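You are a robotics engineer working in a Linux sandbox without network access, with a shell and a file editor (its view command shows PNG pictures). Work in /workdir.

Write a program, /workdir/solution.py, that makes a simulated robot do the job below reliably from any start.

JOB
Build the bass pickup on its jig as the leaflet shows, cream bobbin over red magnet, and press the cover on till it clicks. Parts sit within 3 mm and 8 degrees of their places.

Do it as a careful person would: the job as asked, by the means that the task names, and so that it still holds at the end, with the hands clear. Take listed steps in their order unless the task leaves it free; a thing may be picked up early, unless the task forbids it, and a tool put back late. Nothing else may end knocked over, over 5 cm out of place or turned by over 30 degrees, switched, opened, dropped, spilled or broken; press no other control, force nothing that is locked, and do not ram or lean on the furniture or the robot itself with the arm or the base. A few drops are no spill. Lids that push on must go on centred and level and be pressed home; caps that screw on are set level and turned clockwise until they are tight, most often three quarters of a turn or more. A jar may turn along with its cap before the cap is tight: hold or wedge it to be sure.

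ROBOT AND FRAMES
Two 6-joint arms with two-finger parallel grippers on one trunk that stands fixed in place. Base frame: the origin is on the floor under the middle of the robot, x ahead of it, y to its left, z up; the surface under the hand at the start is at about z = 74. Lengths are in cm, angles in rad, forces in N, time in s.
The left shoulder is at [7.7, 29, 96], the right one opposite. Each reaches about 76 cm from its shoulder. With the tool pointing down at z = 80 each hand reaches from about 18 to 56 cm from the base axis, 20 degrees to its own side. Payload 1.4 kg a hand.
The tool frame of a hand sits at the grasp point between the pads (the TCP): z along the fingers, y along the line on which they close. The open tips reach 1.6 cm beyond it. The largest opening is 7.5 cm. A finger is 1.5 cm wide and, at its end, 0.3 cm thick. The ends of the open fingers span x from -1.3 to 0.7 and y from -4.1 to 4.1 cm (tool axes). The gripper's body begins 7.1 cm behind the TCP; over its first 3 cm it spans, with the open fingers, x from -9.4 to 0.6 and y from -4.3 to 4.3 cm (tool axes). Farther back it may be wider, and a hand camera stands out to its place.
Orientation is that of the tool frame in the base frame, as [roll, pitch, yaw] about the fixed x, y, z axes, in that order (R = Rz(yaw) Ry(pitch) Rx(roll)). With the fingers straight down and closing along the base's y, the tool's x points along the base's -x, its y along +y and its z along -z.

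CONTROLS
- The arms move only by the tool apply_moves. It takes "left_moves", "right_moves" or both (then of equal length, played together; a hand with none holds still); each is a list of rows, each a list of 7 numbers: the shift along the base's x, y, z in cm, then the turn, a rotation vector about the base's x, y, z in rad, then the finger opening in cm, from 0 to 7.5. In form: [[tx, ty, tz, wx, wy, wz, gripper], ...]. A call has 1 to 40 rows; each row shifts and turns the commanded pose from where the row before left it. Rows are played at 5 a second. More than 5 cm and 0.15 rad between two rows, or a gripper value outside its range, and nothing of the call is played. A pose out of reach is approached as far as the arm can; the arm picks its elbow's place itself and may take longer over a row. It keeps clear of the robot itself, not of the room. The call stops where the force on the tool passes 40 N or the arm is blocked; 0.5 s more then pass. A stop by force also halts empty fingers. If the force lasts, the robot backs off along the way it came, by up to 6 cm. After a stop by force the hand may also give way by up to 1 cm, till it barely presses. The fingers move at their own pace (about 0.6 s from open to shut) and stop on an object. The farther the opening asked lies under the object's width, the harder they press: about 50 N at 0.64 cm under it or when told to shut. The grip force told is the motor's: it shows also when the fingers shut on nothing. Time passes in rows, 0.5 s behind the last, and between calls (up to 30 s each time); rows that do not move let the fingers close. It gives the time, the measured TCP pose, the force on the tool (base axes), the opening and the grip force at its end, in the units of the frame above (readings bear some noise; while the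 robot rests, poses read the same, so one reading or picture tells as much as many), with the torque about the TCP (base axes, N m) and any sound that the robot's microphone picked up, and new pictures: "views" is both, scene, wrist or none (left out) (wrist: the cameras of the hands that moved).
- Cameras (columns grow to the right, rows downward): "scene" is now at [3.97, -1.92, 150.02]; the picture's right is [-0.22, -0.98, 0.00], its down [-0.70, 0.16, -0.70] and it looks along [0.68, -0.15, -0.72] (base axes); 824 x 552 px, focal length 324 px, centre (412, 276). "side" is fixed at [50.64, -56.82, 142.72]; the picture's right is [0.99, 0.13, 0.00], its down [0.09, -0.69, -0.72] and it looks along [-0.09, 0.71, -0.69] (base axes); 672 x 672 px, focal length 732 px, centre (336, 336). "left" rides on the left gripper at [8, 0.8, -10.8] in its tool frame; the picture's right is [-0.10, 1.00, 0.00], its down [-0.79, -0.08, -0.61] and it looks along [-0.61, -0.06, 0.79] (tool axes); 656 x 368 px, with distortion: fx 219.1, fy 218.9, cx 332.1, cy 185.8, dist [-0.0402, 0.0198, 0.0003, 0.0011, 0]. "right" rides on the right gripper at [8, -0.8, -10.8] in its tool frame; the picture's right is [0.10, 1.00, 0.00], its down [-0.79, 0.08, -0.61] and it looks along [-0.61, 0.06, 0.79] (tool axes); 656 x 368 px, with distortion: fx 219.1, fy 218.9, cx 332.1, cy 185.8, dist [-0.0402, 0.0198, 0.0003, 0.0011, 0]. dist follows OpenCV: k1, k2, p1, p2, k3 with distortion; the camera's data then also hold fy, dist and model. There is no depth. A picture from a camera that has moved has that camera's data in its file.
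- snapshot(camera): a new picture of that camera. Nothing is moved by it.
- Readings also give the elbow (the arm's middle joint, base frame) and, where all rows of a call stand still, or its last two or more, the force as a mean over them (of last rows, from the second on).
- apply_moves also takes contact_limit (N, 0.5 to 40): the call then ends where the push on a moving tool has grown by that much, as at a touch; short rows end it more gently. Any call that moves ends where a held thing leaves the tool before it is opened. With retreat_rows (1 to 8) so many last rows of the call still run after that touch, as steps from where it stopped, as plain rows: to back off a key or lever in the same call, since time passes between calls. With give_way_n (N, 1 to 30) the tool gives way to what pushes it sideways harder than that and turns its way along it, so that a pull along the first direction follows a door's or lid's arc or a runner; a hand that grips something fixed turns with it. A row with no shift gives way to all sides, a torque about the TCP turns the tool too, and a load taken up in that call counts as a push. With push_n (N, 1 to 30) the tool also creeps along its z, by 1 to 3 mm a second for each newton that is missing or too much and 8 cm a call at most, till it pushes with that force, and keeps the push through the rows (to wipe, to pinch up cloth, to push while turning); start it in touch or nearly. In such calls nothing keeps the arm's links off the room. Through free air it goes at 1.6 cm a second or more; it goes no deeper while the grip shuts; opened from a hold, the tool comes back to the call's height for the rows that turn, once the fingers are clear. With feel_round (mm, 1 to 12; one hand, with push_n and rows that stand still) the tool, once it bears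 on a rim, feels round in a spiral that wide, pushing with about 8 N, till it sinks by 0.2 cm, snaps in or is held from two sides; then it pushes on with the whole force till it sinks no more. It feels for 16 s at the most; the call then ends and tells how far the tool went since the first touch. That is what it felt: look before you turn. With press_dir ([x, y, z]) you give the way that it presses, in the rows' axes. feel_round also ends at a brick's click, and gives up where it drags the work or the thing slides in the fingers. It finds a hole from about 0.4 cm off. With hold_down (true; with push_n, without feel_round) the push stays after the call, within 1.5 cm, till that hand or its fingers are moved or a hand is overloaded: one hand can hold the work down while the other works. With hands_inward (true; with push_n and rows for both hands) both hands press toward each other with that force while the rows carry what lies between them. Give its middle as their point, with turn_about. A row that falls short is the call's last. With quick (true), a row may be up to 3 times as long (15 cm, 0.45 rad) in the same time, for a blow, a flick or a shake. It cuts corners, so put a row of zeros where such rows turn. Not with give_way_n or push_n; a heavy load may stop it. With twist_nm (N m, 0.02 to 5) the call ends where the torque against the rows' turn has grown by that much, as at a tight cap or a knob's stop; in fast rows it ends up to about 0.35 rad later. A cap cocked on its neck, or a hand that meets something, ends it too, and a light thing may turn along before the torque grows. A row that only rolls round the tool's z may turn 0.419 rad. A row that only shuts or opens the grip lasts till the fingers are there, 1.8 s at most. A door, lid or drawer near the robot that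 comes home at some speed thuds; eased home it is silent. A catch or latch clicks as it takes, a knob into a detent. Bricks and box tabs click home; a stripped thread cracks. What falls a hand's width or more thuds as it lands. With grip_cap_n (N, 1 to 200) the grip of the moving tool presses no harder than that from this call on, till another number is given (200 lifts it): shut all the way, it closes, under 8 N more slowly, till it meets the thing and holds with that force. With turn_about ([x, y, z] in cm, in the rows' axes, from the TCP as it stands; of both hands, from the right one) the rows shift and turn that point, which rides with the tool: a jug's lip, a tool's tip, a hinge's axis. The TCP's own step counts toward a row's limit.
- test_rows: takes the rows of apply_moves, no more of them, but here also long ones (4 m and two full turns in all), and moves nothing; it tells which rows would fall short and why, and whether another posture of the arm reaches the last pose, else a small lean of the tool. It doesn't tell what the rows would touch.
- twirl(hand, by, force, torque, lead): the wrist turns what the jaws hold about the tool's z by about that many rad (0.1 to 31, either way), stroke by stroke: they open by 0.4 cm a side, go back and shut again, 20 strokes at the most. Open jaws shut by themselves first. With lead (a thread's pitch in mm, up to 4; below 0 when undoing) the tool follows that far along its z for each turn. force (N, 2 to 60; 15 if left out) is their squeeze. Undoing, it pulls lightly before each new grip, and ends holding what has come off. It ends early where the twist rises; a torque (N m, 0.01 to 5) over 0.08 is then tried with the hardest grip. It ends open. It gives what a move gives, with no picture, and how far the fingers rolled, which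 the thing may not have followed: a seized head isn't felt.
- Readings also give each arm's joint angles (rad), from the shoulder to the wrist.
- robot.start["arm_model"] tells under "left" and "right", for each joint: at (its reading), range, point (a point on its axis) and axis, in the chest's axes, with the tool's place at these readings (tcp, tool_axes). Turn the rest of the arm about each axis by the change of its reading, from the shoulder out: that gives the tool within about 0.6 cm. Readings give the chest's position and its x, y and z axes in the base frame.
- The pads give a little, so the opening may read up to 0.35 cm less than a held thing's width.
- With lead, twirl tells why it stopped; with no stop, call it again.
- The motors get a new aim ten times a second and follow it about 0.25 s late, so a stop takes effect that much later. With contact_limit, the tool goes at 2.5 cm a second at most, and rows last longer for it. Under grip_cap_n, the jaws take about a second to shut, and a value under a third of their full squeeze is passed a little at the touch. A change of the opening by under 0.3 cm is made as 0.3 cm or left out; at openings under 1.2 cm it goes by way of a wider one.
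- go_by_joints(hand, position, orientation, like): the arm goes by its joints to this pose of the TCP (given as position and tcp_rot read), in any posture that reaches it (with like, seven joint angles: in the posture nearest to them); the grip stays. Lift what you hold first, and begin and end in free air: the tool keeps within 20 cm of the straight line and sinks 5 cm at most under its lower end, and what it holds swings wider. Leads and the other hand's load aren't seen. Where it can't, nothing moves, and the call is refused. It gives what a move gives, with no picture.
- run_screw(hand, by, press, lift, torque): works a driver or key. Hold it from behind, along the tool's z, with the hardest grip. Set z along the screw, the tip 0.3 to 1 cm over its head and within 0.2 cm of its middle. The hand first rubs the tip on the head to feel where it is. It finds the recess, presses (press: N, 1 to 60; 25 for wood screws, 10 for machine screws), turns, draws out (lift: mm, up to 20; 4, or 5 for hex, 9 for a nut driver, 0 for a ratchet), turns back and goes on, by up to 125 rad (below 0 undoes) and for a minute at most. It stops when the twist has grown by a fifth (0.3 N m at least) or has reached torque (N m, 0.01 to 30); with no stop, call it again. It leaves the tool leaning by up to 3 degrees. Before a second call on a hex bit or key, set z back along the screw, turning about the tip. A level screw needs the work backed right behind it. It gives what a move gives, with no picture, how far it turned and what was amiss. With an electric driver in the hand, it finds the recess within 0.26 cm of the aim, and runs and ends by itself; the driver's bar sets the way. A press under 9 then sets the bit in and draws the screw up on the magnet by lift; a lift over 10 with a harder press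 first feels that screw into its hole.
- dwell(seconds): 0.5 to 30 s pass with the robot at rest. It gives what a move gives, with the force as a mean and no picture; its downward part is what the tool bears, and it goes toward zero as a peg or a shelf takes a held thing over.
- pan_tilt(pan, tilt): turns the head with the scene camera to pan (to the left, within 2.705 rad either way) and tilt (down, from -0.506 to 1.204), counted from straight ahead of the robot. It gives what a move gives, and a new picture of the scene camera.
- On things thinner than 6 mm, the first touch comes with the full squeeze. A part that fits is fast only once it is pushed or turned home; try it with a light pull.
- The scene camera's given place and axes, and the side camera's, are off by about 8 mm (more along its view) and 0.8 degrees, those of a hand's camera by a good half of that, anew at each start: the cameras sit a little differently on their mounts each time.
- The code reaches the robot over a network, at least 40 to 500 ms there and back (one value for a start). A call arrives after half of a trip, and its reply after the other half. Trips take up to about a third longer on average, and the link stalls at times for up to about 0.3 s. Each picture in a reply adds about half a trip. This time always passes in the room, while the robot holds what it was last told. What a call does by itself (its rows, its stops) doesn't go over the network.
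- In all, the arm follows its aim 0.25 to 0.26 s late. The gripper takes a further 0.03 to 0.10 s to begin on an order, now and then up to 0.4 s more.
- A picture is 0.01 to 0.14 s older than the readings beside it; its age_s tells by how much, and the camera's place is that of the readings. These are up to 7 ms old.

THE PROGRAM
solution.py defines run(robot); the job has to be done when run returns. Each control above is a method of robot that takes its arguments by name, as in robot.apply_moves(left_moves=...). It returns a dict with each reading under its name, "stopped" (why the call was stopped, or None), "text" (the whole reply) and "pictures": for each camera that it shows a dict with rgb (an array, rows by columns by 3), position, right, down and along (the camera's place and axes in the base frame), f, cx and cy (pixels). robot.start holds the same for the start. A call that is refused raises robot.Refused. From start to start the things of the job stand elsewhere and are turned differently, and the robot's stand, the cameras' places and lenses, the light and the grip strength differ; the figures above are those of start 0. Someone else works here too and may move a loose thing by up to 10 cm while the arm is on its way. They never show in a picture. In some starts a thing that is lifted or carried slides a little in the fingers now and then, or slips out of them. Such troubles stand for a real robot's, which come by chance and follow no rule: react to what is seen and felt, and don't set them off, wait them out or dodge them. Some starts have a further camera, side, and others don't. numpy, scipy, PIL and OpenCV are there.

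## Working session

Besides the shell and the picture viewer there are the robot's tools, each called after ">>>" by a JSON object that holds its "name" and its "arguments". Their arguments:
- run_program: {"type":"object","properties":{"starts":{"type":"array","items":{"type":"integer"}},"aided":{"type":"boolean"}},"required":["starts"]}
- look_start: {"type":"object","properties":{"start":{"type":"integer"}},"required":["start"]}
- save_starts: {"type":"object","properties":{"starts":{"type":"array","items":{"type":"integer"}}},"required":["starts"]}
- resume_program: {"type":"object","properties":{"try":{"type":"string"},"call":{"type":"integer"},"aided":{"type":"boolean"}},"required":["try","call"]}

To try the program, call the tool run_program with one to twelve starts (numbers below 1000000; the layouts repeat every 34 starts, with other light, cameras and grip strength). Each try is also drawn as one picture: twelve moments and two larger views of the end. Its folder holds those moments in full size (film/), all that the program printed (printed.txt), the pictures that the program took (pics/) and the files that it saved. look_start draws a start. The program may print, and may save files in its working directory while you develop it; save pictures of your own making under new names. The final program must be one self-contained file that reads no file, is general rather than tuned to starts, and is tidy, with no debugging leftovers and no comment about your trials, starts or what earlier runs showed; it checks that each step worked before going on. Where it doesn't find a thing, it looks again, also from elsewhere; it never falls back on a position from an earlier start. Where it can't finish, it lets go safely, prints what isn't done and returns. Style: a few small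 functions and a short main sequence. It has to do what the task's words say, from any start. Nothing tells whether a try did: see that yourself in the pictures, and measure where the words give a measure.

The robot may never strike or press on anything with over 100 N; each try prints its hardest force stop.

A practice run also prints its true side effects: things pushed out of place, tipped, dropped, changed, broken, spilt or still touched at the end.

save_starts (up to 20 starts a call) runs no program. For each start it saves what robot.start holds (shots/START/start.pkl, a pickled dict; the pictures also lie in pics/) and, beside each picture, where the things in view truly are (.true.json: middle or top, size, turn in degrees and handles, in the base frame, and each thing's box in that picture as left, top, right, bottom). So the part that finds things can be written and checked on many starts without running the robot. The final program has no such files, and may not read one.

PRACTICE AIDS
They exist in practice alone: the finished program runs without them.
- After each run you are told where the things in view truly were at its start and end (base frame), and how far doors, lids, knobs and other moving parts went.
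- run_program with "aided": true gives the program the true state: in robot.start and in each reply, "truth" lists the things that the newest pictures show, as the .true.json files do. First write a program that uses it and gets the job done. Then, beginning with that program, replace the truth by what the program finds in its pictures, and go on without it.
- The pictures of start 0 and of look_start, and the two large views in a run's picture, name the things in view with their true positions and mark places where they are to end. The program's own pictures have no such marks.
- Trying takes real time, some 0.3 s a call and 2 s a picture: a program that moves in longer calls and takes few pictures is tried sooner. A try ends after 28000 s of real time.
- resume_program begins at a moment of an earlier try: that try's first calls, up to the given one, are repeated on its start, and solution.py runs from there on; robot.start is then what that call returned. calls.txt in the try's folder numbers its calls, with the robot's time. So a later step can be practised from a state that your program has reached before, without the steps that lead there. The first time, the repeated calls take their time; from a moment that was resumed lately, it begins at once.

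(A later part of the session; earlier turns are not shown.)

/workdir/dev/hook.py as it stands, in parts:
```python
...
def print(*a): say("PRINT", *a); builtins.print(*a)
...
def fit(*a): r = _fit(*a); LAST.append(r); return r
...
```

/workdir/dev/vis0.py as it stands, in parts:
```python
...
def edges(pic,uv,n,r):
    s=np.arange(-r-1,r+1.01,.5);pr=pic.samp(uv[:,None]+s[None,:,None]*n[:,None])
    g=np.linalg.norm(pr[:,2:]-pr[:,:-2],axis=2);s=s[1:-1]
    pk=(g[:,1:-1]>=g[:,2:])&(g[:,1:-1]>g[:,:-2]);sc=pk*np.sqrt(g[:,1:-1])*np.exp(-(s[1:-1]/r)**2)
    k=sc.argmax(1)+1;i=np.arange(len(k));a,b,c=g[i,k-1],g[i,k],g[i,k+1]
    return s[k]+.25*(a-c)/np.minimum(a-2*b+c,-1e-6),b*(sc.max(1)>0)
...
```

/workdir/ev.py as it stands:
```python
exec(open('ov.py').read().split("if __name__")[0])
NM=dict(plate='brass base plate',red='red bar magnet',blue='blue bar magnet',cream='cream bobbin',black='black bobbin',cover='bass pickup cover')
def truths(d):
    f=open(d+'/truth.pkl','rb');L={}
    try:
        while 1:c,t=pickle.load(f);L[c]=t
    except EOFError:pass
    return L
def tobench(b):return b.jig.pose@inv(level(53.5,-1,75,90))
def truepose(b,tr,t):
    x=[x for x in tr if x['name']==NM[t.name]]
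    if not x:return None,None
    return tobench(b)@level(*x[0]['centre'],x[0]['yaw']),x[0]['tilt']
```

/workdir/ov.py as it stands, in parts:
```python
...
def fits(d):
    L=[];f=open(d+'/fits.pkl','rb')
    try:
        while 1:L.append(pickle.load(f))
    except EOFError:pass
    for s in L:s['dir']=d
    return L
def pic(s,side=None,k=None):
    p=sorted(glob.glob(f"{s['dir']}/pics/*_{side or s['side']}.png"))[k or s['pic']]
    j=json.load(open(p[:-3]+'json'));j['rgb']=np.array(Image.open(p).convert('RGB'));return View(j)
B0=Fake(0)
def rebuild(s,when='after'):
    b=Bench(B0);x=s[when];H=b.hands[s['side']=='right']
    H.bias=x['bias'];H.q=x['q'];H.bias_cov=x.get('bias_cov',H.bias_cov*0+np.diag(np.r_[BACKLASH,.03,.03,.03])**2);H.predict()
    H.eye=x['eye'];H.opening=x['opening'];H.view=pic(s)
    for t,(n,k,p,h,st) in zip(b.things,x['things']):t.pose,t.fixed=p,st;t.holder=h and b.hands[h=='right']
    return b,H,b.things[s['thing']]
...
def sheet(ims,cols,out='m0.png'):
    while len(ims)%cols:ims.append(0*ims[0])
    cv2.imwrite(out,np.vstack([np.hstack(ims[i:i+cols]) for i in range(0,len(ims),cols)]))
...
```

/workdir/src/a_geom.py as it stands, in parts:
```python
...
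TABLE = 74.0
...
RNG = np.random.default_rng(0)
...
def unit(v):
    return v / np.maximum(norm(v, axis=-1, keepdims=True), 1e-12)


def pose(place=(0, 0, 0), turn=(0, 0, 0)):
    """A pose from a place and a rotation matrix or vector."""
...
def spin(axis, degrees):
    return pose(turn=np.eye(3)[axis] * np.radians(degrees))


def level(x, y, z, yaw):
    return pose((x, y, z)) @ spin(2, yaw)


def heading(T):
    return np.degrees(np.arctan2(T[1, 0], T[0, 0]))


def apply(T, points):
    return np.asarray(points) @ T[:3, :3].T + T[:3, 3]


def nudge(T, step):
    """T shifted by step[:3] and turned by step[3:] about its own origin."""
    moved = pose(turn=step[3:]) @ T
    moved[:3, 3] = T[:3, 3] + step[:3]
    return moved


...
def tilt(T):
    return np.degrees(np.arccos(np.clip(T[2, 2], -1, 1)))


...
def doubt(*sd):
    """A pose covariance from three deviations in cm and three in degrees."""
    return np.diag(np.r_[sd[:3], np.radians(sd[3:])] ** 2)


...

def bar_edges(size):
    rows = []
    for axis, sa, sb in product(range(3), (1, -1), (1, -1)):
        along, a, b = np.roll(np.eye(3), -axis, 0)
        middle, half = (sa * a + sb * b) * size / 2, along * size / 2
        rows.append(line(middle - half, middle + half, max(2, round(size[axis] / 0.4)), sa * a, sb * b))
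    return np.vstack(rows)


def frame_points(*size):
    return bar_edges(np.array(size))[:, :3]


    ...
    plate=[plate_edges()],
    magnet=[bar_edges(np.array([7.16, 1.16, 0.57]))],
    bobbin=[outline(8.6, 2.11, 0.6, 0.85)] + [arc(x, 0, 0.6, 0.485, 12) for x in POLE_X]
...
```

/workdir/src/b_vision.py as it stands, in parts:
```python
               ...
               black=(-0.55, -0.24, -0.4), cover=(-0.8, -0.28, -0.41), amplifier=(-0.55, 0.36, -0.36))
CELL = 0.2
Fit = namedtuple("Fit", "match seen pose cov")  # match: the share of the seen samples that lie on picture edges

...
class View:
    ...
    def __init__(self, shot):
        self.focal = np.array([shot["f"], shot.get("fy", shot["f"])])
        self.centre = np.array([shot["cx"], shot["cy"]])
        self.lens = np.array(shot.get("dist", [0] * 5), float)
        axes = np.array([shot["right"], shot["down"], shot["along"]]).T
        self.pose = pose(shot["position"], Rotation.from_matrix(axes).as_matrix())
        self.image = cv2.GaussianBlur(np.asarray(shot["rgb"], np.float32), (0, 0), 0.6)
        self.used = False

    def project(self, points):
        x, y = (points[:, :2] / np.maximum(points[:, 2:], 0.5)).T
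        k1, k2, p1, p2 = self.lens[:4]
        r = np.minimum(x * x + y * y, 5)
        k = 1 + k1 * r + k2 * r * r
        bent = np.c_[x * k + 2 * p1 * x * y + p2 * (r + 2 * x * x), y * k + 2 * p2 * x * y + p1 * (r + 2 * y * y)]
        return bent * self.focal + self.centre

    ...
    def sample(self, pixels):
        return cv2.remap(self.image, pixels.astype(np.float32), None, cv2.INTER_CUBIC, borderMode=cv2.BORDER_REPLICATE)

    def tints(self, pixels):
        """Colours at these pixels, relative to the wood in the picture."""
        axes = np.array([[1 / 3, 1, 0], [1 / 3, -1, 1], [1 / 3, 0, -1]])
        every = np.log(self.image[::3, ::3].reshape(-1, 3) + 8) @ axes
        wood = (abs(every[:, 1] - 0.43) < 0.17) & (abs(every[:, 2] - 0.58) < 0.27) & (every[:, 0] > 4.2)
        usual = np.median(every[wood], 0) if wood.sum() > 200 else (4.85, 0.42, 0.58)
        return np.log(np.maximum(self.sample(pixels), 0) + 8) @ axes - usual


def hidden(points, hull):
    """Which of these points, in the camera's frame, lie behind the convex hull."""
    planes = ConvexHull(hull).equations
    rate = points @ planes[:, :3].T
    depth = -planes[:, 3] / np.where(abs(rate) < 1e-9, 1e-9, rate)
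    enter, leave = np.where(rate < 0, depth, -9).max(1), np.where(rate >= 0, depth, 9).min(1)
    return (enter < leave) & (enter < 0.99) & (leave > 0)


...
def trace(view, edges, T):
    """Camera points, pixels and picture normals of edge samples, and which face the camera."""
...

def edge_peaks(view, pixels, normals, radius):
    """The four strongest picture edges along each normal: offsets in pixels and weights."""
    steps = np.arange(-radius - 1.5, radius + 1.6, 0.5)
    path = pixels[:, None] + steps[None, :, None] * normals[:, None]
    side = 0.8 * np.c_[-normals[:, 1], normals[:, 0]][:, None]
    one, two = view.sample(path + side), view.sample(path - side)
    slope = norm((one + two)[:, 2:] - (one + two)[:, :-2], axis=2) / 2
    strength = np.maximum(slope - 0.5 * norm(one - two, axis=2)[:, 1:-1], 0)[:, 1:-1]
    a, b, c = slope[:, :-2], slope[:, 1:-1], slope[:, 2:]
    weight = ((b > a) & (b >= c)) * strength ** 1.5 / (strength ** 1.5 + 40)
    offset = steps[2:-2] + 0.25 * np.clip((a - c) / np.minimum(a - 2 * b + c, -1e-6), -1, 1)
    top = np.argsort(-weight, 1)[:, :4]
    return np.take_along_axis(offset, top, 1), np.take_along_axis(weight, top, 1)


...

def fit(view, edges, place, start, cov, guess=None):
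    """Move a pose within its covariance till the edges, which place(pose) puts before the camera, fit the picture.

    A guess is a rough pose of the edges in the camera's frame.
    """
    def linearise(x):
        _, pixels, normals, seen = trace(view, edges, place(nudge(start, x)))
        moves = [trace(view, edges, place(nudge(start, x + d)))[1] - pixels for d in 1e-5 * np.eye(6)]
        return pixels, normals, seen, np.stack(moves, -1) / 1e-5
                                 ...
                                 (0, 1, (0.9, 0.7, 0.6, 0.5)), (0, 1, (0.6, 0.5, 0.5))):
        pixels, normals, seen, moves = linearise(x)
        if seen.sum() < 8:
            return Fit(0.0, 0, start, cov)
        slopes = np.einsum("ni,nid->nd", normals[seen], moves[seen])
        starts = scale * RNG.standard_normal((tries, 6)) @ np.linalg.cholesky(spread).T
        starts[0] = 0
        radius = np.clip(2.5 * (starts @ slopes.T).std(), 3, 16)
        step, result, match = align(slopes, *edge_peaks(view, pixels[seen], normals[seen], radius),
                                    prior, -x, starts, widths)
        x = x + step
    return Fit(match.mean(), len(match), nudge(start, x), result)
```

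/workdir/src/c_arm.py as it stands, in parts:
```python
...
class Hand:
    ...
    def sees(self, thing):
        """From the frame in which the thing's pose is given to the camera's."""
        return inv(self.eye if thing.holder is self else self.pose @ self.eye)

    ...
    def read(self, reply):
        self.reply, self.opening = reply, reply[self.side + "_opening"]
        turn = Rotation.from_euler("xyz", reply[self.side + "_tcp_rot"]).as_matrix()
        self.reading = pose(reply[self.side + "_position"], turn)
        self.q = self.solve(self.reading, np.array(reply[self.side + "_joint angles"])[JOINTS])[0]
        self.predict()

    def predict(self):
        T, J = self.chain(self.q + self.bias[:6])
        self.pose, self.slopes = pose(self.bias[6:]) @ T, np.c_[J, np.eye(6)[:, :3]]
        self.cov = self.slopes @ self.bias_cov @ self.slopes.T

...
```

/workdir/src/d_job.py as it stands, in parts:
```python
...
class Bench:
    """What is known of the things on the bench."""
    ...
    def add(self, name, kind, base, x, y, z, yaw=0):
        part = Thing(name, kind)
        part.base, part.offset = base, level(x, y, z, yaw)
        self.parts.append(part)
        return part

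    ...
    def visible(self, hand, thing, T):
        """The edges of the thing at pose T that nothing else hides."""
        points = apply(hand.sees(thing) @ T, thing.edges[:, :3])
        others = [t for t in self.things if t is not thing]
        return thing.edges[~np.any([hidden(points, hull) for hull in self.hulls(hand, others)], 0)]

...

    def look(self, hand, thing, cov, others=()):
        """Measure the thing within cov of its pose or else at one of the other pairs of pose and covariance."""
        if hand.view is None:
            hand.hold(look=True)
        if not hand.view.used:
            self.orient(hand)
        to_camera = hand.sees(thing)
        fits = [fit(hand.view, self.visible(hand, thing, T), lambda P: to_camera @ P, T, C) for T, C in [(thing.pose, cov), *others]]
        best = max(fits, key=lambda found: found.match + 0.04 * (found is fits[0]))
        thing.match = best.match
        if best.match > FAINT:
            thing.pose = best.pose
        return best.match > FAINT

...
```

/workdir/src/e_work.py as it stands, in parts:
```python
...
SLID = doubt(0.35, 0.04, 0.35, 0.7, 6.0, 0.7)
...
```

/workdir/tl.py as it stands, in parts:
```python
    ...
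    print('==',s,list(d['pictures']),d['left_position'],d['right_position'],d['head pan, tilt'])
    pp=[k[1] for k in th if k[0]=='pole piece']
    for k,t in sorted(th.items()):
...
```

View /workdir/m0.png

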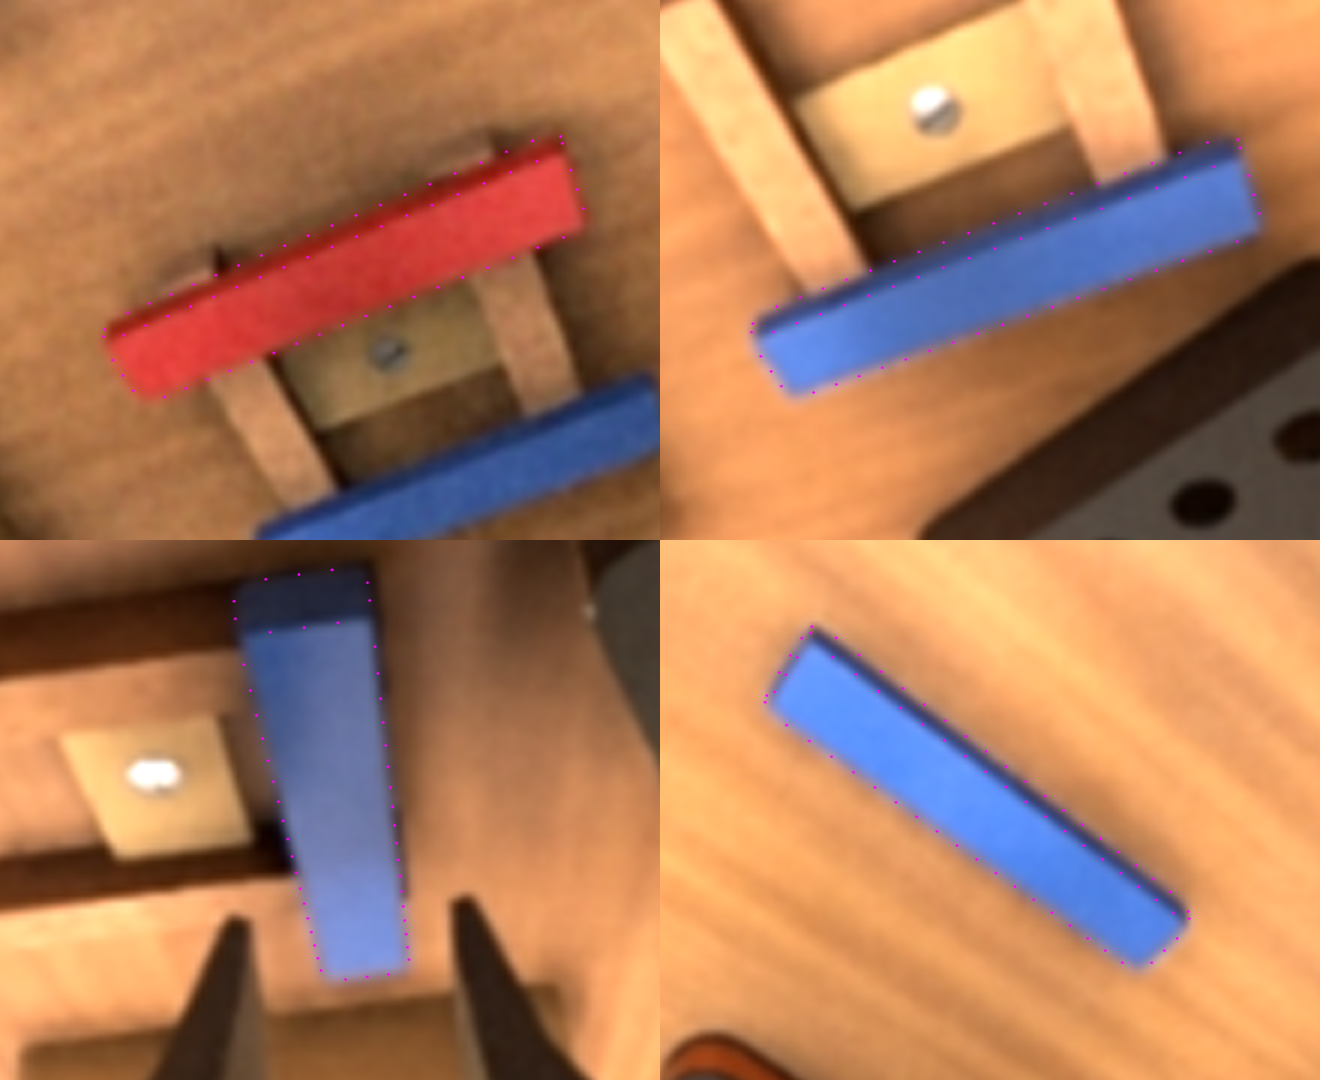

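```bash
cd /workdir && cat > t18.py <<'EOF'
exec(open('ev.py').read())
def resid(v,E,T,gam):
    im=v.image;v.image=(255*(np.maximum(im,0)/255)**gam).astype(np.float32)*(1 if gam==1 else 2)
    P,uv,n,ok=trace(v,E,T)
    o,w=edge_peaks(v,uv,n,3);k=(w*np.exp(-.5*(o/1.0)**2)).argmax(1);o=o[np.arange(len(o)),k];w=w[np.arange(len(w)),k]
    v.image=im
    mid=v.project(T[None,:3,3])[0]
    # outward sign
    out=apply(T,E[:,:3]+.02*(E[:,6:9]+E[:,9:12]));sg=np.sign(((v.project(out)-uv)*n).sum(1))
    sight=unit(P)@T[:3,:3];f1=(E[:,6:9]*sight).sum(1);f2=(E[:,9:12]*sight).sum(1)
    sil=(f1*f2<0)&ok&(w>.4)&(abs(o)<1.3)
    return o*sg,sil,P[:,2]
for d in ('runs/014_start5','runs/014_start8','runs/014_start18'):
    L=fits(d);T=truths(d);done=set()
    for s in L[::-1]:
        if s['call'] in done or s['call'] not in T or s['call']>75:continue
        done.add(s['call']);b,H,_=rebuild(s)
        if H.view is None:continue
        for t in b.parts[1:3]:
            P,tl=truepose(b,T[s['call']],t)
            if P is None or tl>0 or t.holder or t.fixed or P[2,3]>76:continue
            t.edges=bar_edges(t.size);E=b.visible(H,t,P)
            f=fit(H.view,E,lambda P:H.sees(t)@P,P,doubt(.15,.15,.01,.01,.01,1))
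            if f.match<.55 or f.seen<35:continue
            C=H.sees(t)@f.pose;out=''
            for gam in (1,2.2):
                o,sil,z=resid(H.view,E,C,gam);lg=abs(E[:,3])>.5
                sides=[o[sil&lg&(E[:,1]*k>0)].mean() if (sil&lg&(E[:,1]*k>0)).any() else np.nan for k in (1,-1)]
                ends=[o[sil&~lg&(abs(E[:,4])>.5)&(E[:,0]*k>0)].mean() if (sil&~lg&(abs(E[:,4])>.5)&(E[:,0]*k>0)).any() else np.nan for k in (1,-1)]
                out+=f' | side {np.mean(sides):5.2f} end {np.mean(ends):5.2f}'
            if s['call']%2==0 or z.mean()<14:print(d[-3:],s['call'],t.name,f'z {z.mean():4.1f} m {f.match:.2f}',out)
EOF
python3 t18.py 2>/dev/null
```

```text
rt5 48 blue z 17.0 m 0.62  | side -0.31 end -0.13 | side -0.08 end  0.18
rt5 42 blue z 16.3 m 0.59  | side -0.35 end -0.41 | side -0.07 end -0.17
rt5 40 red z 16.8 m 0.57  | side   nan end -0.34 | side   nan end   nan
rt5 40 blue z 17.6 m 0.59  | side -0.37 end -0.19 | side -0.28 end  0.03
rt5 36 red z 30.2 m 0.64  | side   nan end -0.25 | side   nan end -0.07
rt5 36 blue z 30.2 m 0.79  | side   nan end -0.28 | side   nan end   nan
rt5 32 blue z 30.1 m 0.62  | side   nan end   nan | side   nan end   nan
rt5 28 red z 29.8 m 0.59  | side   nan end   nan | side   nan end   nan
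rt5 28 blue z 29.6 m 0.66  | side   nan end  0.11 | side   nan end  0.31
rt5 24 blue z 14.2 m 0.64  | side -0.18 end   nan | side  0.09 end   nan
rt5 16 red z 38.7 m 0.56  | side -0.21 end -0.39 | side -0.10 end -0.28
rt5 16 blue z 39.9 m 0.68  | side -0.25 end -0.20 | side  0.15 end -0.02
rt5 14 blue z 17.8 m 0.74  | side -0.30 end   nan | side -0.50 end   nan
rt5 12 red z 28.7 m 0.61  | side -0.29 end  0.03 | side -0.13 end   nan
rt5 12 blue z 32.0 m 0.70  | side -0.22 end -0.05 | side -0.04 end -0.02
rt8 74 blue z 16.1 m 0.72  | side   nan end -0.43 | side   nan end -0.22
rt8 62 blue z 14.9 m 0.68  | side -0.25 end -0.14 | side -0.48 end   nan
rt8 58 blue z 18.3 m 0.70  | side -0.32 end   nan | side -0.50 end   nan
rt8 48 blue z 15.7 m 0.63  | side -0.32 end -0.19 | side -0.22 end -0.18
rt8 44 red z 14.9 m 0.57  | side   nan end -0.23 | side   nan end -0.26
rt8 44 blue z 15.3 m 0.61  | side -0.33 end -0.25 | side -0.22 end -0.15
rt8 42 red z 16.0 m 0.64  | side   nan end -0.52 | side   nan end   nan
rt8 42 blue z 16.5 m 0.62  | side -0.44 end -0.38 | side -0.55 end -0.09
rt8 38 red z 31.1 m 0.66  | side   nan end -0.38 | side   nan end -0.04
rt8 38 blue z 30.9 m 0.79  | side -0.04 end -0.20 | side -0.29 end -0.42
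rt8 32 red z 30.8 m 0.58  | side   nan end   nan | side   nan end   nan
rt8 32 blue z 30.6 m 0.60  | side   nan end   nan | side   nan end   nan
rt8 24 blue z 15.0 m 0.59  | side  0.04 end   nan | side -0.13 end   nan
rt8 16 red z 39.7 m 0.55  | side -0.07 end -0.49 | side  0.37 end -0.28
rt8 16 blue z 40.7 m 0.63  | side -0.20 end  0.02 | side -0.13 end   nan
rt8 14 blue z 19.3 m 0.71  | side -0.27 end   nan | side -0.55 end   nan
rt8 12 red z 30.3 m 0.61  | side -0.30 end -0.45 | side -0.16 end  0.33
rt8 12 blue z 33.5 m 0.65  | side -0.22 end -0.17 | side -0.15 end  0.06
t18 42 red z 17.2 m 0.60  | side -0.45 end -0.43 | side -0.68 end -0.46
t18 42 blue z 22.0 m 0.69  | side -0.32 end -0.09 | side -0.08 end -0.11
t18 36 blue z 30.8 m 0.68  | side   nan end   nan | side   nan end   nan
t18 30 blue z 31.4 m 0.71  | side   nan end -0.35 | side   nan end -0.09
t18 16 blue z 42.3 m 0.61  | side -0.28 end -0.27 | side -0.07 end  0.05
t18 14 blue z 19.4 m 0.64  | side -0.40 end   nan | side -0.02 end   nan
t18 12 blue z 35.0 m 0.64  | side -0.31 end -0.30 | side  0.01 end -0.00
```

```bash
cd /workdir && cat > t19.py <<'EOF'
exec(open('ev.py').read())
d='runs/'+sys.argv[1].replace(':','_start');L=fits(d);T=truths(d);lo,hi=int(sys.argv[2]),int(sys.argv[3])
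last={}
for s in L:
    if lo<=s['call']<=hi and s['thing']>2:last[s['call'],s['thing']]=s
for (c,k),s in last.items():
    x=s['after'];b=Bench(B0);H=b.hands[s['side']=='right'];H.bias=x['bias'];H.q=x['q'];H.predict()
    n,kind,p,h,fx=x['things'][k]
    if fx or c not in T:continue
    P=level(53.5,-1,75,90)@inv(x['things'][0][2])@(H.pose@p if h else p)
    tr=[t for t in T[c] if t['name']==NM.get(n,'pole piece')]
    if not tr:continue
    t=min(tr,key=lambda t:norm(t['centre']-P[:3,3]))
    print(c,n+'*'*bool(h),'true',t['centre'],'t',t['tilt'],t['foot_top_z'],'err',P[:3,3]-t['centre'],'est tilt %.1f'%tilt(P),'yaw err %.0f'%((heading(P)-t['yaw']+90)%180-90))
EOF
python3 t19.py 014:18 42 80; python3 t19.py 014:5 39 60;python3 t19.py 014:8 41 141
```

```text
42 red true [50.2, 14.3, 75.2] t 0 [74.9, 75.5] err [ 0.22 -0.03 -0.34] est tilt 5.1 yaw err -3
43 red true [50.2, 14.3, 75.2] t 0 [74.9, 75.5] err [-0.1   0.28 -0.06] est tilt 4.1 yaw err -1
45 red true [50.2, 14.3, 75.2] t 0 [74.9, 75.5] err [0.05 0.31 0.07] est tilt 4.8 yaw err -1
49 red* true [50.5, 14.2, 77.6] t 4 [77.2, 78.0] err [-0.12  0.3   0.35] est tilt 4.4 yaw err -0
50 red* true [52.6, -0.6, 81.1] t 3 [80.6, 81.6] err [-0.01  0.06  0.25] est tilt 6.1 yaw err 0
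54 red* true [52.1, -1.4, 78.0] t 2 [77.6, 78.5] err [0.01 0.03 0.29] est tilt 0.5 yaw err -0
55 red* true [52.3, -0.8, 76.7] t 3 [76.2, 77.2] err [0.1  0.29 0.38] est tilt 4.3 yaw err -0
57 red* true [52.8, -1.9, 77.8] t 3 [77.3, 78.2] err [0.03 0.05 0.1 ] est tilt 2.3 yaw err -0
62 red* true [52.5, -1.5, 77.8] t 2 [77.3, 78.2] err [0.01 0.11 0.1 ] est tilt 1.8 yaw err -0
64 red* true [52.2, -1.0, 76.8] t 1 [76.4, 77.1] err [0.02 0.15 0.07] est tilt 0.3 yaw err -0
67 red* true [52.4, -1.0, 76.5] t 0 [76.2, 76.8] err [-0.03  0.05  0.16] est tilt 0.3 yaw err 0
70 red true [52.5, -1.1, 76.6] t 11 [76.2, 77.1] err [0.05 0.31 0.46] est tilt 3.5 yaw err -1
74 red true [52.5, -1.1, 76.6] t 10 [76.2, 77.0] err [0.04 0.42 0.53] est tilt 4.3 yaw err 0
76 red true [52.5, -1.1, 76.6] t 10 [76.2, 77.0] err [-0.37  0.24  0.52] est tilt 4.1 yaw err 3
77 red true [52.5, -1.1, 76.6] t 10 [76.2, 77.0] err [-0.19  0.5   0.56] est tilt 4.7 yaw err 1
79 red true [52.5, -1.1, 76.6] t 10 [76.2, 77.0] err [-0.19  0.53  0.49] est tilt 5.6 yaw err 1
39 red true [50.9, 14.2, 75.2] t 0 [74.9, 75.5] err [ 0.26 -0.06 -0.45] est tilt 5.6 yaw err -3
40 red true [50.9, 14.2, 75.2] t 0 [74.9, 75.5] err [ 0.06  0.03 -0.25] est tilt 4.3 yaw err -1
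42 red true [50.9, 14.2, 75.2] t 0 [74.9, 75.5] err [ 0.04  0.04 -0.05] est tilt 3.5 yaw err -1
48 red* true [51.1, 14.1, 77.5] t 0 [77.2, 77.8] err [-0.13  0.    0.15] est tilt 3.2 yaw err -0
49 red* true [52.8, -0.3, 81.2] t 4 [80.8, 81.6] err [ 0.05 -0.08  0.06] est tilt 0.9 yaw err -0
51 red* true [52.3, -1.3, 78.6] t 3 [78.2, 78.9] err [ 0.   -0.04  0.04] est tilt 0.2 yaw err 0
52 red* true [52.6, -1.4, 77.8] t 4 [77.3, 78.2] err [ 0.02 -0.05  0.  ] est tilt 2.7 yaw err 1
54 red* true [52.4, -0.9, 76.6] t 3 [76.2, 76.9] err [-0.04  0.38  0.7 ] est tilt 5.4 yaw err -1
56 red* true [52.5, -1.7, 77.8] t 3 [77.3, 78.2] err [0.03 0.12 0.37] est tilt 5.1 yaw err -0
58 red* true [52.1, -1.1, 76.8] t 2 [76.4, 77.2] err [-0.03  0.16  0.77] est tilt 7.0 yaw err -1
41 red true [50.9, 14.2, 75.2] t 0 [74.9, 75.5] err [ 0.21 -0.04 -0.4 ] est tilt 5.5 yaw err -3
42 red true [50.9, 14.2, 75.2] t 0 [74.9, 75.5] err [-0.16  0.29 -0.04] est tilt 4.5 yaw err -1
44 red true [50.9, 14.2, 75.2] t 0 [74.9, 75.5] err [-0.03  0.28  0.15] est tilt 5.3 yaw err -1
48 red* true [51.0, 14.2, 77.5] t 0 [77.2, 77.8] err [-0.04 -0.2   0.24] est tilt 3.9 yaw err -1
49 red* true [52.0, -0.3, 79.6] t 4 [79.2, 80.0] err [-0.18  0.18 -0.07] est tilt 2.0 yaw err -1
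52 red* true [52.6, -1.5, 78.5] t 5 [78.1, 78.9] err [-0.02  0.28  0.15] est tilt 0.6 yaw err -0
53 red* true [52.4, -1.2, 76.6] t 4 [76.2, 76.9] err [0.   0.14 0.1 ] est tilt 0.5 yaw err -1
56 red true [52.3, -1.2, 76.5] t 0 [76.2, 76.9] err [0.04 0.13 0.14] est tilt 1.6 yaw err 0
58 blue true [55.1, 14.2, 75.2] t 0 [74.9, 75.5] err [ 0.22 -0.01 -0.33] est tilt 4.9 yaw err -3
59 blue true [55.1, 14.2, 75.2] t 0 [74.9, 75.5] err [ 0.06 -0.13 -0.13] est tilt 2.2 yaw err -0
62 blue true [55.1, 14.2, 75.2] t 0 [74.9, 75.5] err [ 0.04 -0.09 -0.06] est tilt 1.3 yaw err 0
65 blue* true [55.2, 14.2, 77.4] t 0 [77.1, 77.8] err [0.1  0.1  0.14] est tilt 1.0 yaw err 0
73 blue true [36.4, -10.8, 74.3] t 0 [74.0, 74.6] err [ 0.04 -0.09  0.  ] est tilt 1.7 yaw err 0
74 blue true [36.4, -10.8, 74.3] t 0 [74.0, 74.6] err [ 0.04 -0.06  0.01] est tilt 1.8 yaw err -0
77 blue true [36.4, -10.8, 74.3] t 0 [74.0, 74.6] err [ 0.03 -0.08  0.03] est tilt 1.6 yaw err -0
80 blue* true [36.8, -10.7, 77.0] t 1 [76.6, 77.3] err [-0.01 -0.06  0.01] est tilt 1.9 yaw err -0
81 blue* true [55.2, -1.5, 81.3] t 1 [81.0, 81.7] err [-0.01 -0.08  0.08] est tilt 1.5 yaw err -0
83 blue* true [54.4, -0.8, 78.6] t 3 [78.3, 78.9] err [ 0.05 -0.11  0.06] est tilt 0.4 yaw err -1
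84 blue* true [54.6, -1.0, 76.6] t 3 [76.2, 76.9] err [-0.   -0.12  0.05] est tilt 0.3 yaw err 0
87 blue true [54.6, -1.0, 76.5] t 0 [76.2, 76.9] err [ 0.02 -0.15  0.15] est tilt 0.7 yaw err 0
90 cream true [39.4, 1.7, 74.6] t 0 [74.0, 75.2] err [-0.02  0.02  0.06] est tilt 0.3 yaw err 1
92 cream true [39.4, 1.7, 74.6] t 0 [74.0, 75.2] err [-0.02 -0.05  0.08] est tilt 0.0 yaw err 0
94 cream true [39.4, 1.7, 74.6] t 0 [74.0, 75.2] err [-0.02 -0.07  0.07] est tilt 0.2 yaw err 0
99 cream* true [39.8, 1.9, 77.0] t 0 [76.3, 77.6] err [-0.09 -0.09  0.05] est tilt 0.2 yaw err 0
100 cream* true [52.7, -0.6, 81.5] t 1 [80.8, 82.1] err [-0.04 -0.07  0.04] est tilt 0.9 yaw err -0
102 cream* true [52.3, -1.1, 78.6] t 0 [78.0, 79.2] err [ 0.01 -0.06  0.06] est tilt 0.4 yaw err 0
103 cream* true [52.5, -0.9, 78.2] t 1 [77.6, 78.9] err [ 0.02 -0.02  0.07] est tilt 0.5 yaw err 0
106 cream* true [52.4, -1.1, 77.5] t 0 [76.8, 78.1] err [-0.04 -0.01  0.  ] est tilt 0.2 yaw err 0
109 cream true [52.4, -1.0, 77.4] t 0 [76.8, 78.1] err [ 0.03 -0.09  0.12] est tilt 0.2 yaw err 0
111 black true [44.2, -8.2, 74.6] t 0 [74.0, 75.2] err [-0.    0.03  0.02] est tilt 0.4 yaw err -0
112 black true [44.2, -8.2, 74.6] t 0 [74.0, 75.2] err [ 0.02  0.06 -0.01] est tilt 0.5 yaw err -1
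114 black true [44.2, -8.2, 74.6] t 0 [74.0, 75.2] err [ 0.02  0.11 -0.03] est tilt 0.7 yaw err -1
117 black* true [44.6, -8.0, 77.2] t 1 [76.5, 77.8] err [-0.02  0.02 -0.04] est tilt 0.8 yaw err -1
118 black* true [54.7, -1.5, 81.1] t 0 [80.5, 81.7] err [-0.04  0.05  0.01] est tilt 0.3 yaw err -0
120 black* true [54.3, -0.9, 78.8] t 0 [78.2, 79.4] err [-0.01  0.07  0.02] est tilt 0.1 yaw err -0
121 black* true [54.7, -0.9, 78.2] t 0 [77.6, 78.8] err [-0.04  0.03  0.  ] est tilt 0.2 yaw err 0
123 black* true [54.6, -1.0, 77.7] t 1 [77.1, 78.3] err [ 0.03  0.01 -0.  ] est tilt 0.3 yaw err 0
126 black true [54.6, -1.0, 77.4] t 0 [76.8, 78.1] err [ 0.06  0.04 -0.02] est tilt 0.5 yaw err 0
127 pole true [48.6, -17.9, 75.5] t 0 [74.6, 76.4] err [-0.06 -0.   -0.  ] est tilt 0.5 yaw err -65
129 pole true [48.6, -17.9, 75.5] t 0 [74.6, 76.4] err [-0.06  0.03  0.01] est tilt 2.5 yaw err -65
132 pole* true [49.1, -17.8, 78.3] t 2 [77.3, 79.2] err [-0.02 -0.01  0.03] est tilt 2.9 yaw err -65
133 pole* true [54.8, 2.1, 82.3] t 1 [81.4, 83.2] err [ 0.17  0.1  -0.07] est tilt 4.4 yaw err -65
136 pole* true [54.3, 1.9, 79.6] t 4 [78.7, 80.6] err [ 0.2   0.13 -0.03] est tilt 0.3 yaw err -64
137 pole* true [54.4, 2.0, 78.9] t 3 [78.0, 79.9] err [ 0.21  0.13 -0.02] est tilt 0.4 yaw err -65
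141 pole* true [54.5, 1.9, 78.2] t 3 [77.2, 79.1] err [0.23 0.15 1.58] est tilt 17.8 yaw err -64
```

```bash
cd /workdir && cat > t20.py <<'EOF'
exec(open('ev.py').read())
ims=[]
for d,c in (('014_start5',39),('014_start5',49),('014_start5',54),('014_start8',62),('014_start8',84),('014_start18',70),('014_start18',76),('014_start8',65)):
    s=[x for x in fits('runs/'+d) if x['call']==c][-1];v=pic(s)
    g=np.stack(np.meshgrid(np.arange(220,440),np.arange(0,220)),-1).astype(float);t=v.tints(g)
    a=np.clip(v.image[:220,220:440],0,255).astype(np.uint8)[...,::-1]
    red=1/(1+np.exp(-(t[...,1]-t[...,2]*.8-.5)/.06));blue=1/(1+np.exp(-(-t[...,1]*.5-t[...,2]-.85)/.06))
    ims+=[a,np.uint8(255*np.stack([blue,0*red,red],-1))]
sheet(ims,6)
EOF
python3 t20.py
```

```text
(no output)
```

View /workdir/m0.png

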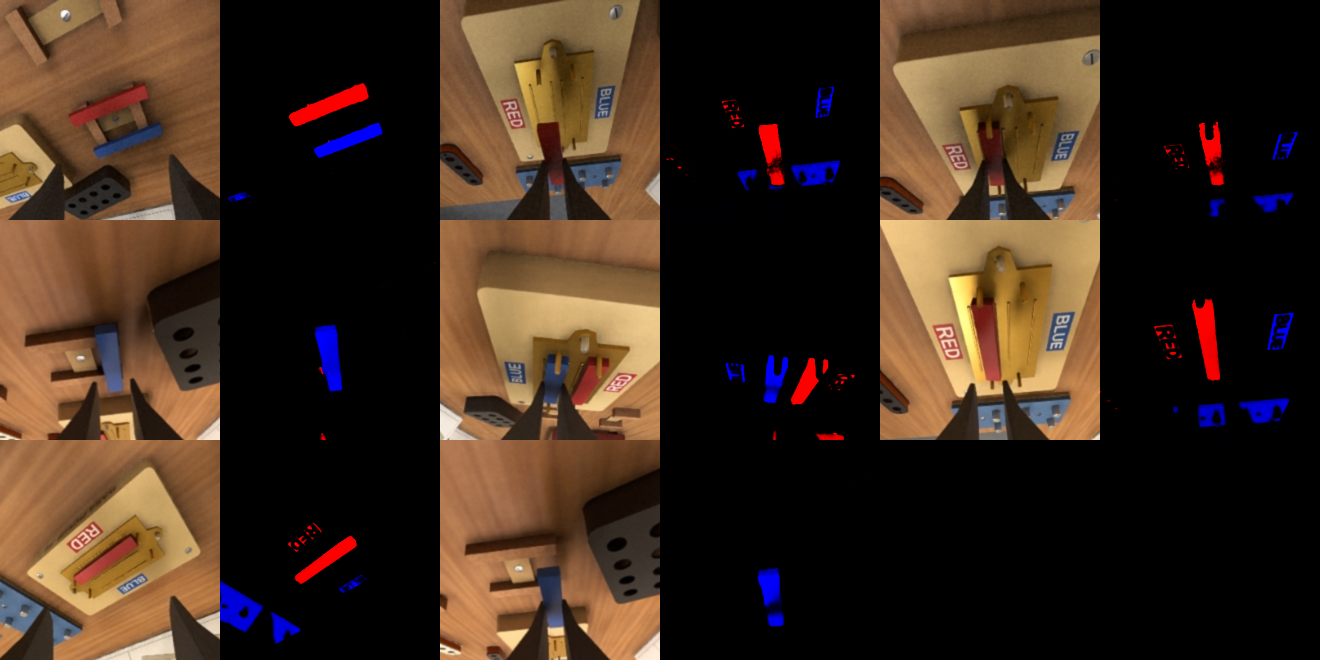

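```bash
cd /workdir && python3 - <<'EOF'
p='src/b_vision.py';s=open(p).read()
s=s.replace('''CELL = 0.2
''','''HUES = dict(red=((0, 1, -0.8), 0.5), blue=((0, -0.5, -1), 0.85))  # the plane that parts a magnet's colour from the rest
TINT = np.array([[1 / 3, 1, 0], [1 / 3, -1, 1], [1 / 3, 0, -1]])
CELL = 0.2
''')
s=s.replace('''        self.used = False
''','''        self.used = False
        every = np.log(self.image[::3, ::3].reshape(-1, 3) + 8) @ TINT
        wood = (abs(every[:, 1] - 0.43) < 0.17) & (abs(every[:, 2] - 0.58) < 0.27) & (every[:, 0] > 4.2)
        self.wood = np.median(every[wood], 0) if wood.sum() > 200 else (4.85, 0.42, 0.58)
''')
a=s.index('        axes = np.array([[1 / 3');b=s.index('def hidden')
s=s[:a]+'''        return np.log(np.maximum(self.sample(pixels), 0) + 8) @ TINT - self.wood


'''+s[b:]
s=s.replace('''def edge_peaks(view, pixels, normals, radius):
    """The four strongest picture edges along each normal: offsets in pixels and weights."""''','''def edge_peaks(view, pixels, normals, radius, hue):
    """The four strongest picture edges along each normal, as offsets in pixels and weights; with a hue, those that bound it."""''')
s=s.replace('''    offset = steps[2:-2]''','''    if hue:
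        own = [np.clip((view.tints(path[:, 2:-2] + s * normals[:, None]) @ hue[0] - hue[1]) / 0.2 + 0.5, 0, 1) for s in (2, -2)]
        weight = np.sqrt(weight) * abs(own[0] - own[1])
    offset = steps[2:-2]''')
s=s.replace("start, cov, guess=None):","start, cov, guess=None, hue=None):").replace("normals[seen], radius),","normals[seen], radius, hue),")
s=s.replace('''def edge_peaks(''','''def silhouette(edges, T):
    """Those of a bar's edges that bound it as seen from the camera."""
    sight = unit(apply(T, edges[:, :3])) @ T[:3, :3]
    bounding = ((edges[:, 6:9] * sight).sum(1) < 0) != ((edges[:, 9:12] * sight).sum(1) < 0)
    return np.c_[edges[:, :6], -sight, -sight, edges[:, 12]][bounding]


def edge_peaks(''')
open(p,'w').write(s)

p='src/a_geom.py';s=open(p).read()
s=s.replace('''def bar_edges(size):''','''def bar_edges(size, counts):''').replace("max(2, round(size[axis] / 0.4)), sa * a","counts[axis], sa * a")
s=s.replace("return bar_edges(np.array(size))[:, :3]","return bar_edges(np.array(size), [2 + int(side / 0.4) for side in size])[:, :3]")
s=s.replace("bar_edges(np.array([7.16, 1.16, 0.57]))","bar_edges(np.array([7.16, 1.165, 0.57]), (14, 8, 3))")
open(p,'w').write(s)

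p='src/d_job.py';s=open(p).read()
s=s.replace('''        points = apply(hand.sees(thing) @ T, thing.edges[:, :3])
        others = [t for t in self.things if t is not thing]
        return thing.edges[''','''        edges = silhouette(thing.edges, hand.sees(thing) @ T) if thing.name in HUES else thing.edges
        points = apply(hand.sees(thing) @ T, edges[:, :3])
        others = [t for t in self.things if t is not thing]
        return edges[''')
s=s.replace('''    def look(self, hand, thing, cov, others=()):
        """Measure the thing within cov of its pose or else at one of the other pairs of pose and covariance."""''','''    def look(self, hand, thing, *options):
        """Measure the thing. Each option is a pose, its covariance, and by how much its match must beat the others'."""''')
s=s.replace('''        fits = [fit(hand.view, self.visible(hand, thing, T), lambda P: to_camera @ P, T, C) for T, C in [(thing.pose, cov), *others]]
        best = max(fits, key=lambda found: found.match + 0.04 * (found is fits[0]))
''','''        fits = [fit(hand.view, self.visible(hand, thing, T), lambda P: to_camera @ P, T, cov, hue=HUES.get(thing.name))
                for T, cov, _ in options]
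        most = max(found.seen for found in fits) + 1
        best = fits[np.argmax([found.match * np.sqrt(found.seen / most) - option[2] for found, option in zip(fits, options)])]
''')
open(p,'w').write(s)
EOF
cat > t21.py <<'EOF'
exec(open('ev.py').read())
for d in ('014_start5','014_start8','014_start18'):
    L=fits('runs/'+d);T=truths('runs/'+d);last={s['call']:s for s in L}
    sag=np.array([s['after']['sag'] for s in L]);print('sag',np.percentile(sag,[2,25,50,75,98],axis=0)*1e3)
    for c,s in last.items():
        if c not in T or s['thing'] not in (4,5):continue
        b,H,t=rebuild(s);H.view.used=True
        P,tl=truepose(b,T[c],t)
        if P is None or t.fixed:continue
        if t.holder:
            P0=inv(H.pose)@P;opts=[(nudge(P0,x),SLID,0) for x in RNG.multivariate_normal(np.zeros(6),SLID,5)]
        else: opts=[(nudge(P,x),doubt(.4,.4,.3,6,6,4),0) for x in RNG.multivariate_normal(np.zeros(6),doubt(.4,.4,.3,6,6,4),5)]
        b.look(H,t,*opts);E=H.pose@t.pose if t.holder else t.pose
        print(d[-2:],c,t.name+'*'*bool(t.holder),'%.2f'%t.match,(E-P)[:3,3],'tilt %.1f true %d'%(tilt(E),tl))
EOF
python3 t21.py
```

```text
sag [[ -1.68  -7.94 -43.21   0.    -4.83  -2.04]
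 [ -1.04   0.   -21.04   0.    -2.42   0.  ]
 [  0.     0.   -16.94   8.12   0.     0.  ]
 [  0.16   2.3    0.    11.03   0.     2.3 ]
 [  1.36  11.46   0.    23.92   2.72   4.11]]
t5 39 red 0.73 [ 0.15 -0.06 -0.22] tilt 4.4 true 0
t5 40 red 0.73 [ 0.01 -0.23  0.33] tilt 7.0 true 0
t5 42 red 0.68 [ 0.01 -0.1   0.1 ] tilt 3.5 true 0
t5 48 red* 0.72 [-0.08  0.28 -0.02] tilt 1.3 true 0
t5 49 red* 0.73 [ 0.03 -0.13  0.02] tilt 0.5 true 4
t5 51 red* 0.66 [-0.01 -0.05  0.03] tilt 0.4 true 3
sag [[ -1.54 -11.45 -37.64  -3.14 -17.73  -4.7 ]
 [  0.    -2.62 -17.6    0.    -6.04  -1.78]
 [  1.18   0.   -12.82   9.03  -3.67   0.  ]
 [  2.99   8.05  -0.17  17.51  -0.93   1.84]
 [  9.45  29.42   5.   119.57   0.89   4.34]]
t8 41 red 0.76 [ 0.02 -0.04 -0.03] tilt 5.7 true 0
t8 42 red 0.80 [-0.2  -0.11  0.06] tilt 0.5 true 0
t8 44 red 0.76 [-0.01  0.    0.05] tilt 0.7 true 0
t8 48 red* 0.66 [-0.02  0.04  0.11] tilt 0.8 true 0
t8 49 red* 0.56 [-0.17  0.17 -0.07] tilt 1.9 true 4
t8 52 red* 0.52 [-0.04  0.01 -0.  ] tilt 1.4 true 5
t8 56 red 0.65 [0.04 0.06 0.12] tilt 2.4 true 0
t8 58 blue 0.83 [0.   0.01 0.01] tilt 1.2 true 0
t8 59 blue 0.73 [ 0.04 -0.03 -0.05] tilt 2.5 true 0
t8 62 blue 0.77 [0.04 0.16 0.14] tilt 1.7 true 0
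t8 65 blue* 0.56 [ 0.07 -0.03  0.06] tilt 0.6 true 0
t8 73 blue 0.91 [ 0.04 -0.08 -0.01] tilt 3.6 true 0
t8 74 blue 0.88 [-0.02  0.18 -0.16] tilt 0.9 true 0
t8 77 blue 0.88 [-0.02  0.11 -0.06] tilt 0.7 true 0
t8 80 blue* 0.80 [-0.   -0.18  0.08] tilt 1.2 true 1
t8 81 blue* 0.79 [-0.02 -0.03  0.06] tilt 0.4 true 1
t8 83 blue* 0.82 [ 0.05 -0.17  0.1 ] tilt 1.0 true 3
t8 87 blue 0.79 [-0.03 -0.03  0.09] tilt 0.4 true 0
sag [[ -3.86 -16.62 -54.9    0.    -7.35  -5.68]
 [ -2.06  -2.53 -44.56   1.94  -4.82  -4.53]
 [ -0.74   0.   -28.16  16.6   -2.61  -0.2 ]
 [  0.     6.88  -3.23  27.27  -0.06   0.  ]
 [  0.86  18.31   0.    32.49   0.     3.93]]
18 42 red 0.72 [ 0.1  -0.02 -0.1 ] tilt 2.8 true 0
18 43 red 0.75 [-0.12  0.23 -0.27] tilt 2.8 true 0
18 45 red 0.70 [-0.05 -0.19  0.19] tilt 1.3 true 0
18 49 red* 0.60 [-0.1   0.13  0.2 ] tilt 2.2 true 4
18 50 red* 0.56 [-0.03  0.09  0.1 ] tilt 2.6 true 3
18 54 red* 0.63 [-0.07 -0.44 -0.27] tilt 0.8 true 2
18 70 red 0.63 [-0.12 -0.38 -0.21] tilt 3.3 true 11
18 74 red 0.63 [-0.14 -0.54 -0.37] tilt 3.7 true 10
18 76 red 0.66 [-0.14 -0.08  0.16] tilt 10.0 true 10
18 77 red 0.55 [-0.06  0.5   0.2 ] tilt 14.5 true 10
18 79 red 0.54 [ 0.   -0.14 -0.06] tilt 8.8 true 10
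```

```bash
cd /workdir && cat > t21.py <<'EOF'
exec(open('ev.py').read())
TIGHT=doubt(.4,.4,.04,.4,.4,4);LOOSE=doubt(.4,.4,.2,3,1.5,4)
LY=[(0.3,0,0),(1.2,0,0),(2.3,0,0),(2.55,0,0),(0.6,90,0),(1.5,90,0),(.5,26,0),(.5,-26,0),(1,0,11.5),(1,0,-11.5),(2.66,11,0),(2.66,-11,0),(3.1,0,9),(3.1,0,-9)]
for d,cs in (('014_start5',(39,40)),('014_start8',(41,42,56,58,59,73,74,87)),('014_start18',(42,43,70,74,76,77))):
    L=fits('runs/'+d);T=truths('runs/'+d);last={s['call']:s for s in L}
    for c in cs:
        b,H,t=rebuild(last[c]);H.view.used=True
        P,tl=truepose(b,T[c],t);guess=nudge(P,[.1,-.1,0,0,0,.02]);sight=guess[:3,3]-(H.pose@H.eye)[:3,3]
        R=[]
        for z,r,p in LY:
            S=pose(sight*(TABLE+z-guess[2,3])/sight[2])@guess@spin(1,p)@spin(0,r)
            R.append(fit(H.view,b.visible(H,t,S),lambda P:H.sees(t)@P,S,LOOSE if (r%90 or p) else TIGHT,hue=HUES[t.name]))
        k=np.argsort([-f.match for f in R])[:3]
        print(d[-2:],c,t.name,'true z %.1f t%d'%(P[2,3]-74,tl),*[f'{LY[i]} {R[i].match:.2f} |' for i in k],(R[k[0]].pose-P)[:3,3])
EOF
python3 t21.py
```

```text
t5 39 red true z 1.2 t0 (1, 0, -11.5) 0.72 | (1.2, 0, 0) 0.72 | (1, 0, 11.5) 0.71 | [ 0.23 -0.06 -0.37]
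t5 40 red true z 1.2 t0 (1.2, 0, 0) 0.72 | (1, 0, -11.5) 0.72 | (1, 0, 11.5) 0.70 | [0.02 0.06 0.  ]
t8 41 red true z 1.2 t0 (1, 0, -11.5) 0.75 | (1.2, 0, 0) 0.74 | (1, 0, 11.5) 0.72 | [ 0.18 -0.03 -0.35]
t8 42 red true z 1.2 t0 (1.2, 0, 0) 0.80 | (1, 0, 11.5) 0.79 | (1, 0, -11.5) 0.70 | [-0.19 -0.04 -0.  ]
t8 56 red true z 2.5 t0 (2.55, 0, 0) 0.64 | (3.1, 0, -9) 0.62 | (3.1, 0, 9) 0.62 | [ 0.02 -0.06  0.04]
t8 58 blue true z 1.2 t0 (1.2, 0, 0) 0.83 | (1, 0, 11.5) 0.83 | (1, 0, -11.5) 0.83 | [ 0.02  0.02 -0.01]
t8 59 blue true z 1.2 t0 (1, 0, -11.5) 0.72 | (1.2, 0, 0) 0.70 | (1, 0, 11.5) 0.68 | [ 0.01 -0.4  -0.36]
t8 73 blue true z 0.3 t0 (0.3, 0, 0) 0.88 | (1, 0, 11.5) 0.83 | (1, 0, -11.5) 0.82 | [ 0.03 -0.07 -0.01]
t8 74 blue true z 0.3 t0 (0.3, 0, 0) 0.87 | (1, 0, 11.5) 0.86 | (1, 0, -11.5) 0.82 | [-0.   -0.01 -0.01]
t8 87 blue true z 2.5 t0 (2.3, 0, 0) 0.83 | (2.55, 0, 0) 0.79 | (3.1, 0, -9) 0.75 | [-0.08  0.5  -0.19]
18 42 red true z 1.2 t0 (1, 0, -11.5) 0.71 | (1.2, 0, 0) 0.71 | (1, 0, 11.5) 0.70 | [ 0.19 -0.01 -0.27]
18 43 red true z 1.2 t0 (1.2, 0, 0) 0.74 | (1, 0, 11.5) 0.74 | (1, 0, -11.5) 0.64 | [-0.16 -0.01 -0.01]
18 70 red true z 2.6 t11 (2.3, 0, 0) 0.73 | (3.1, 0, 9) 0.59 | (2.66, -11, 0) 0.59 | [-0.06 -0.57 -0.29]
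18 74 red true z 2.6 t10 (2.3, 0, 0) 0.63 | (3.1, 0, 9) 0.55 | (2.55, 0, 0) 0.50 | [-0.1  -0.57 -0.29]
18 76 red true z 2.6 t10 (1.5, 90, 0) 0.72 | (2.3, 0, 0) 0.69 | (2.66, -11, 0) 0.64 | [ 0.78 -0.66 -1.1 ]
18 77 red true z 2.6 t10 (2.3, 0, 0) 0.59 | (2.66, -11, 0) 0.56 | (3.1, 0, -9) 0.49 | [ 0.06 -0.46 -0.29]
```

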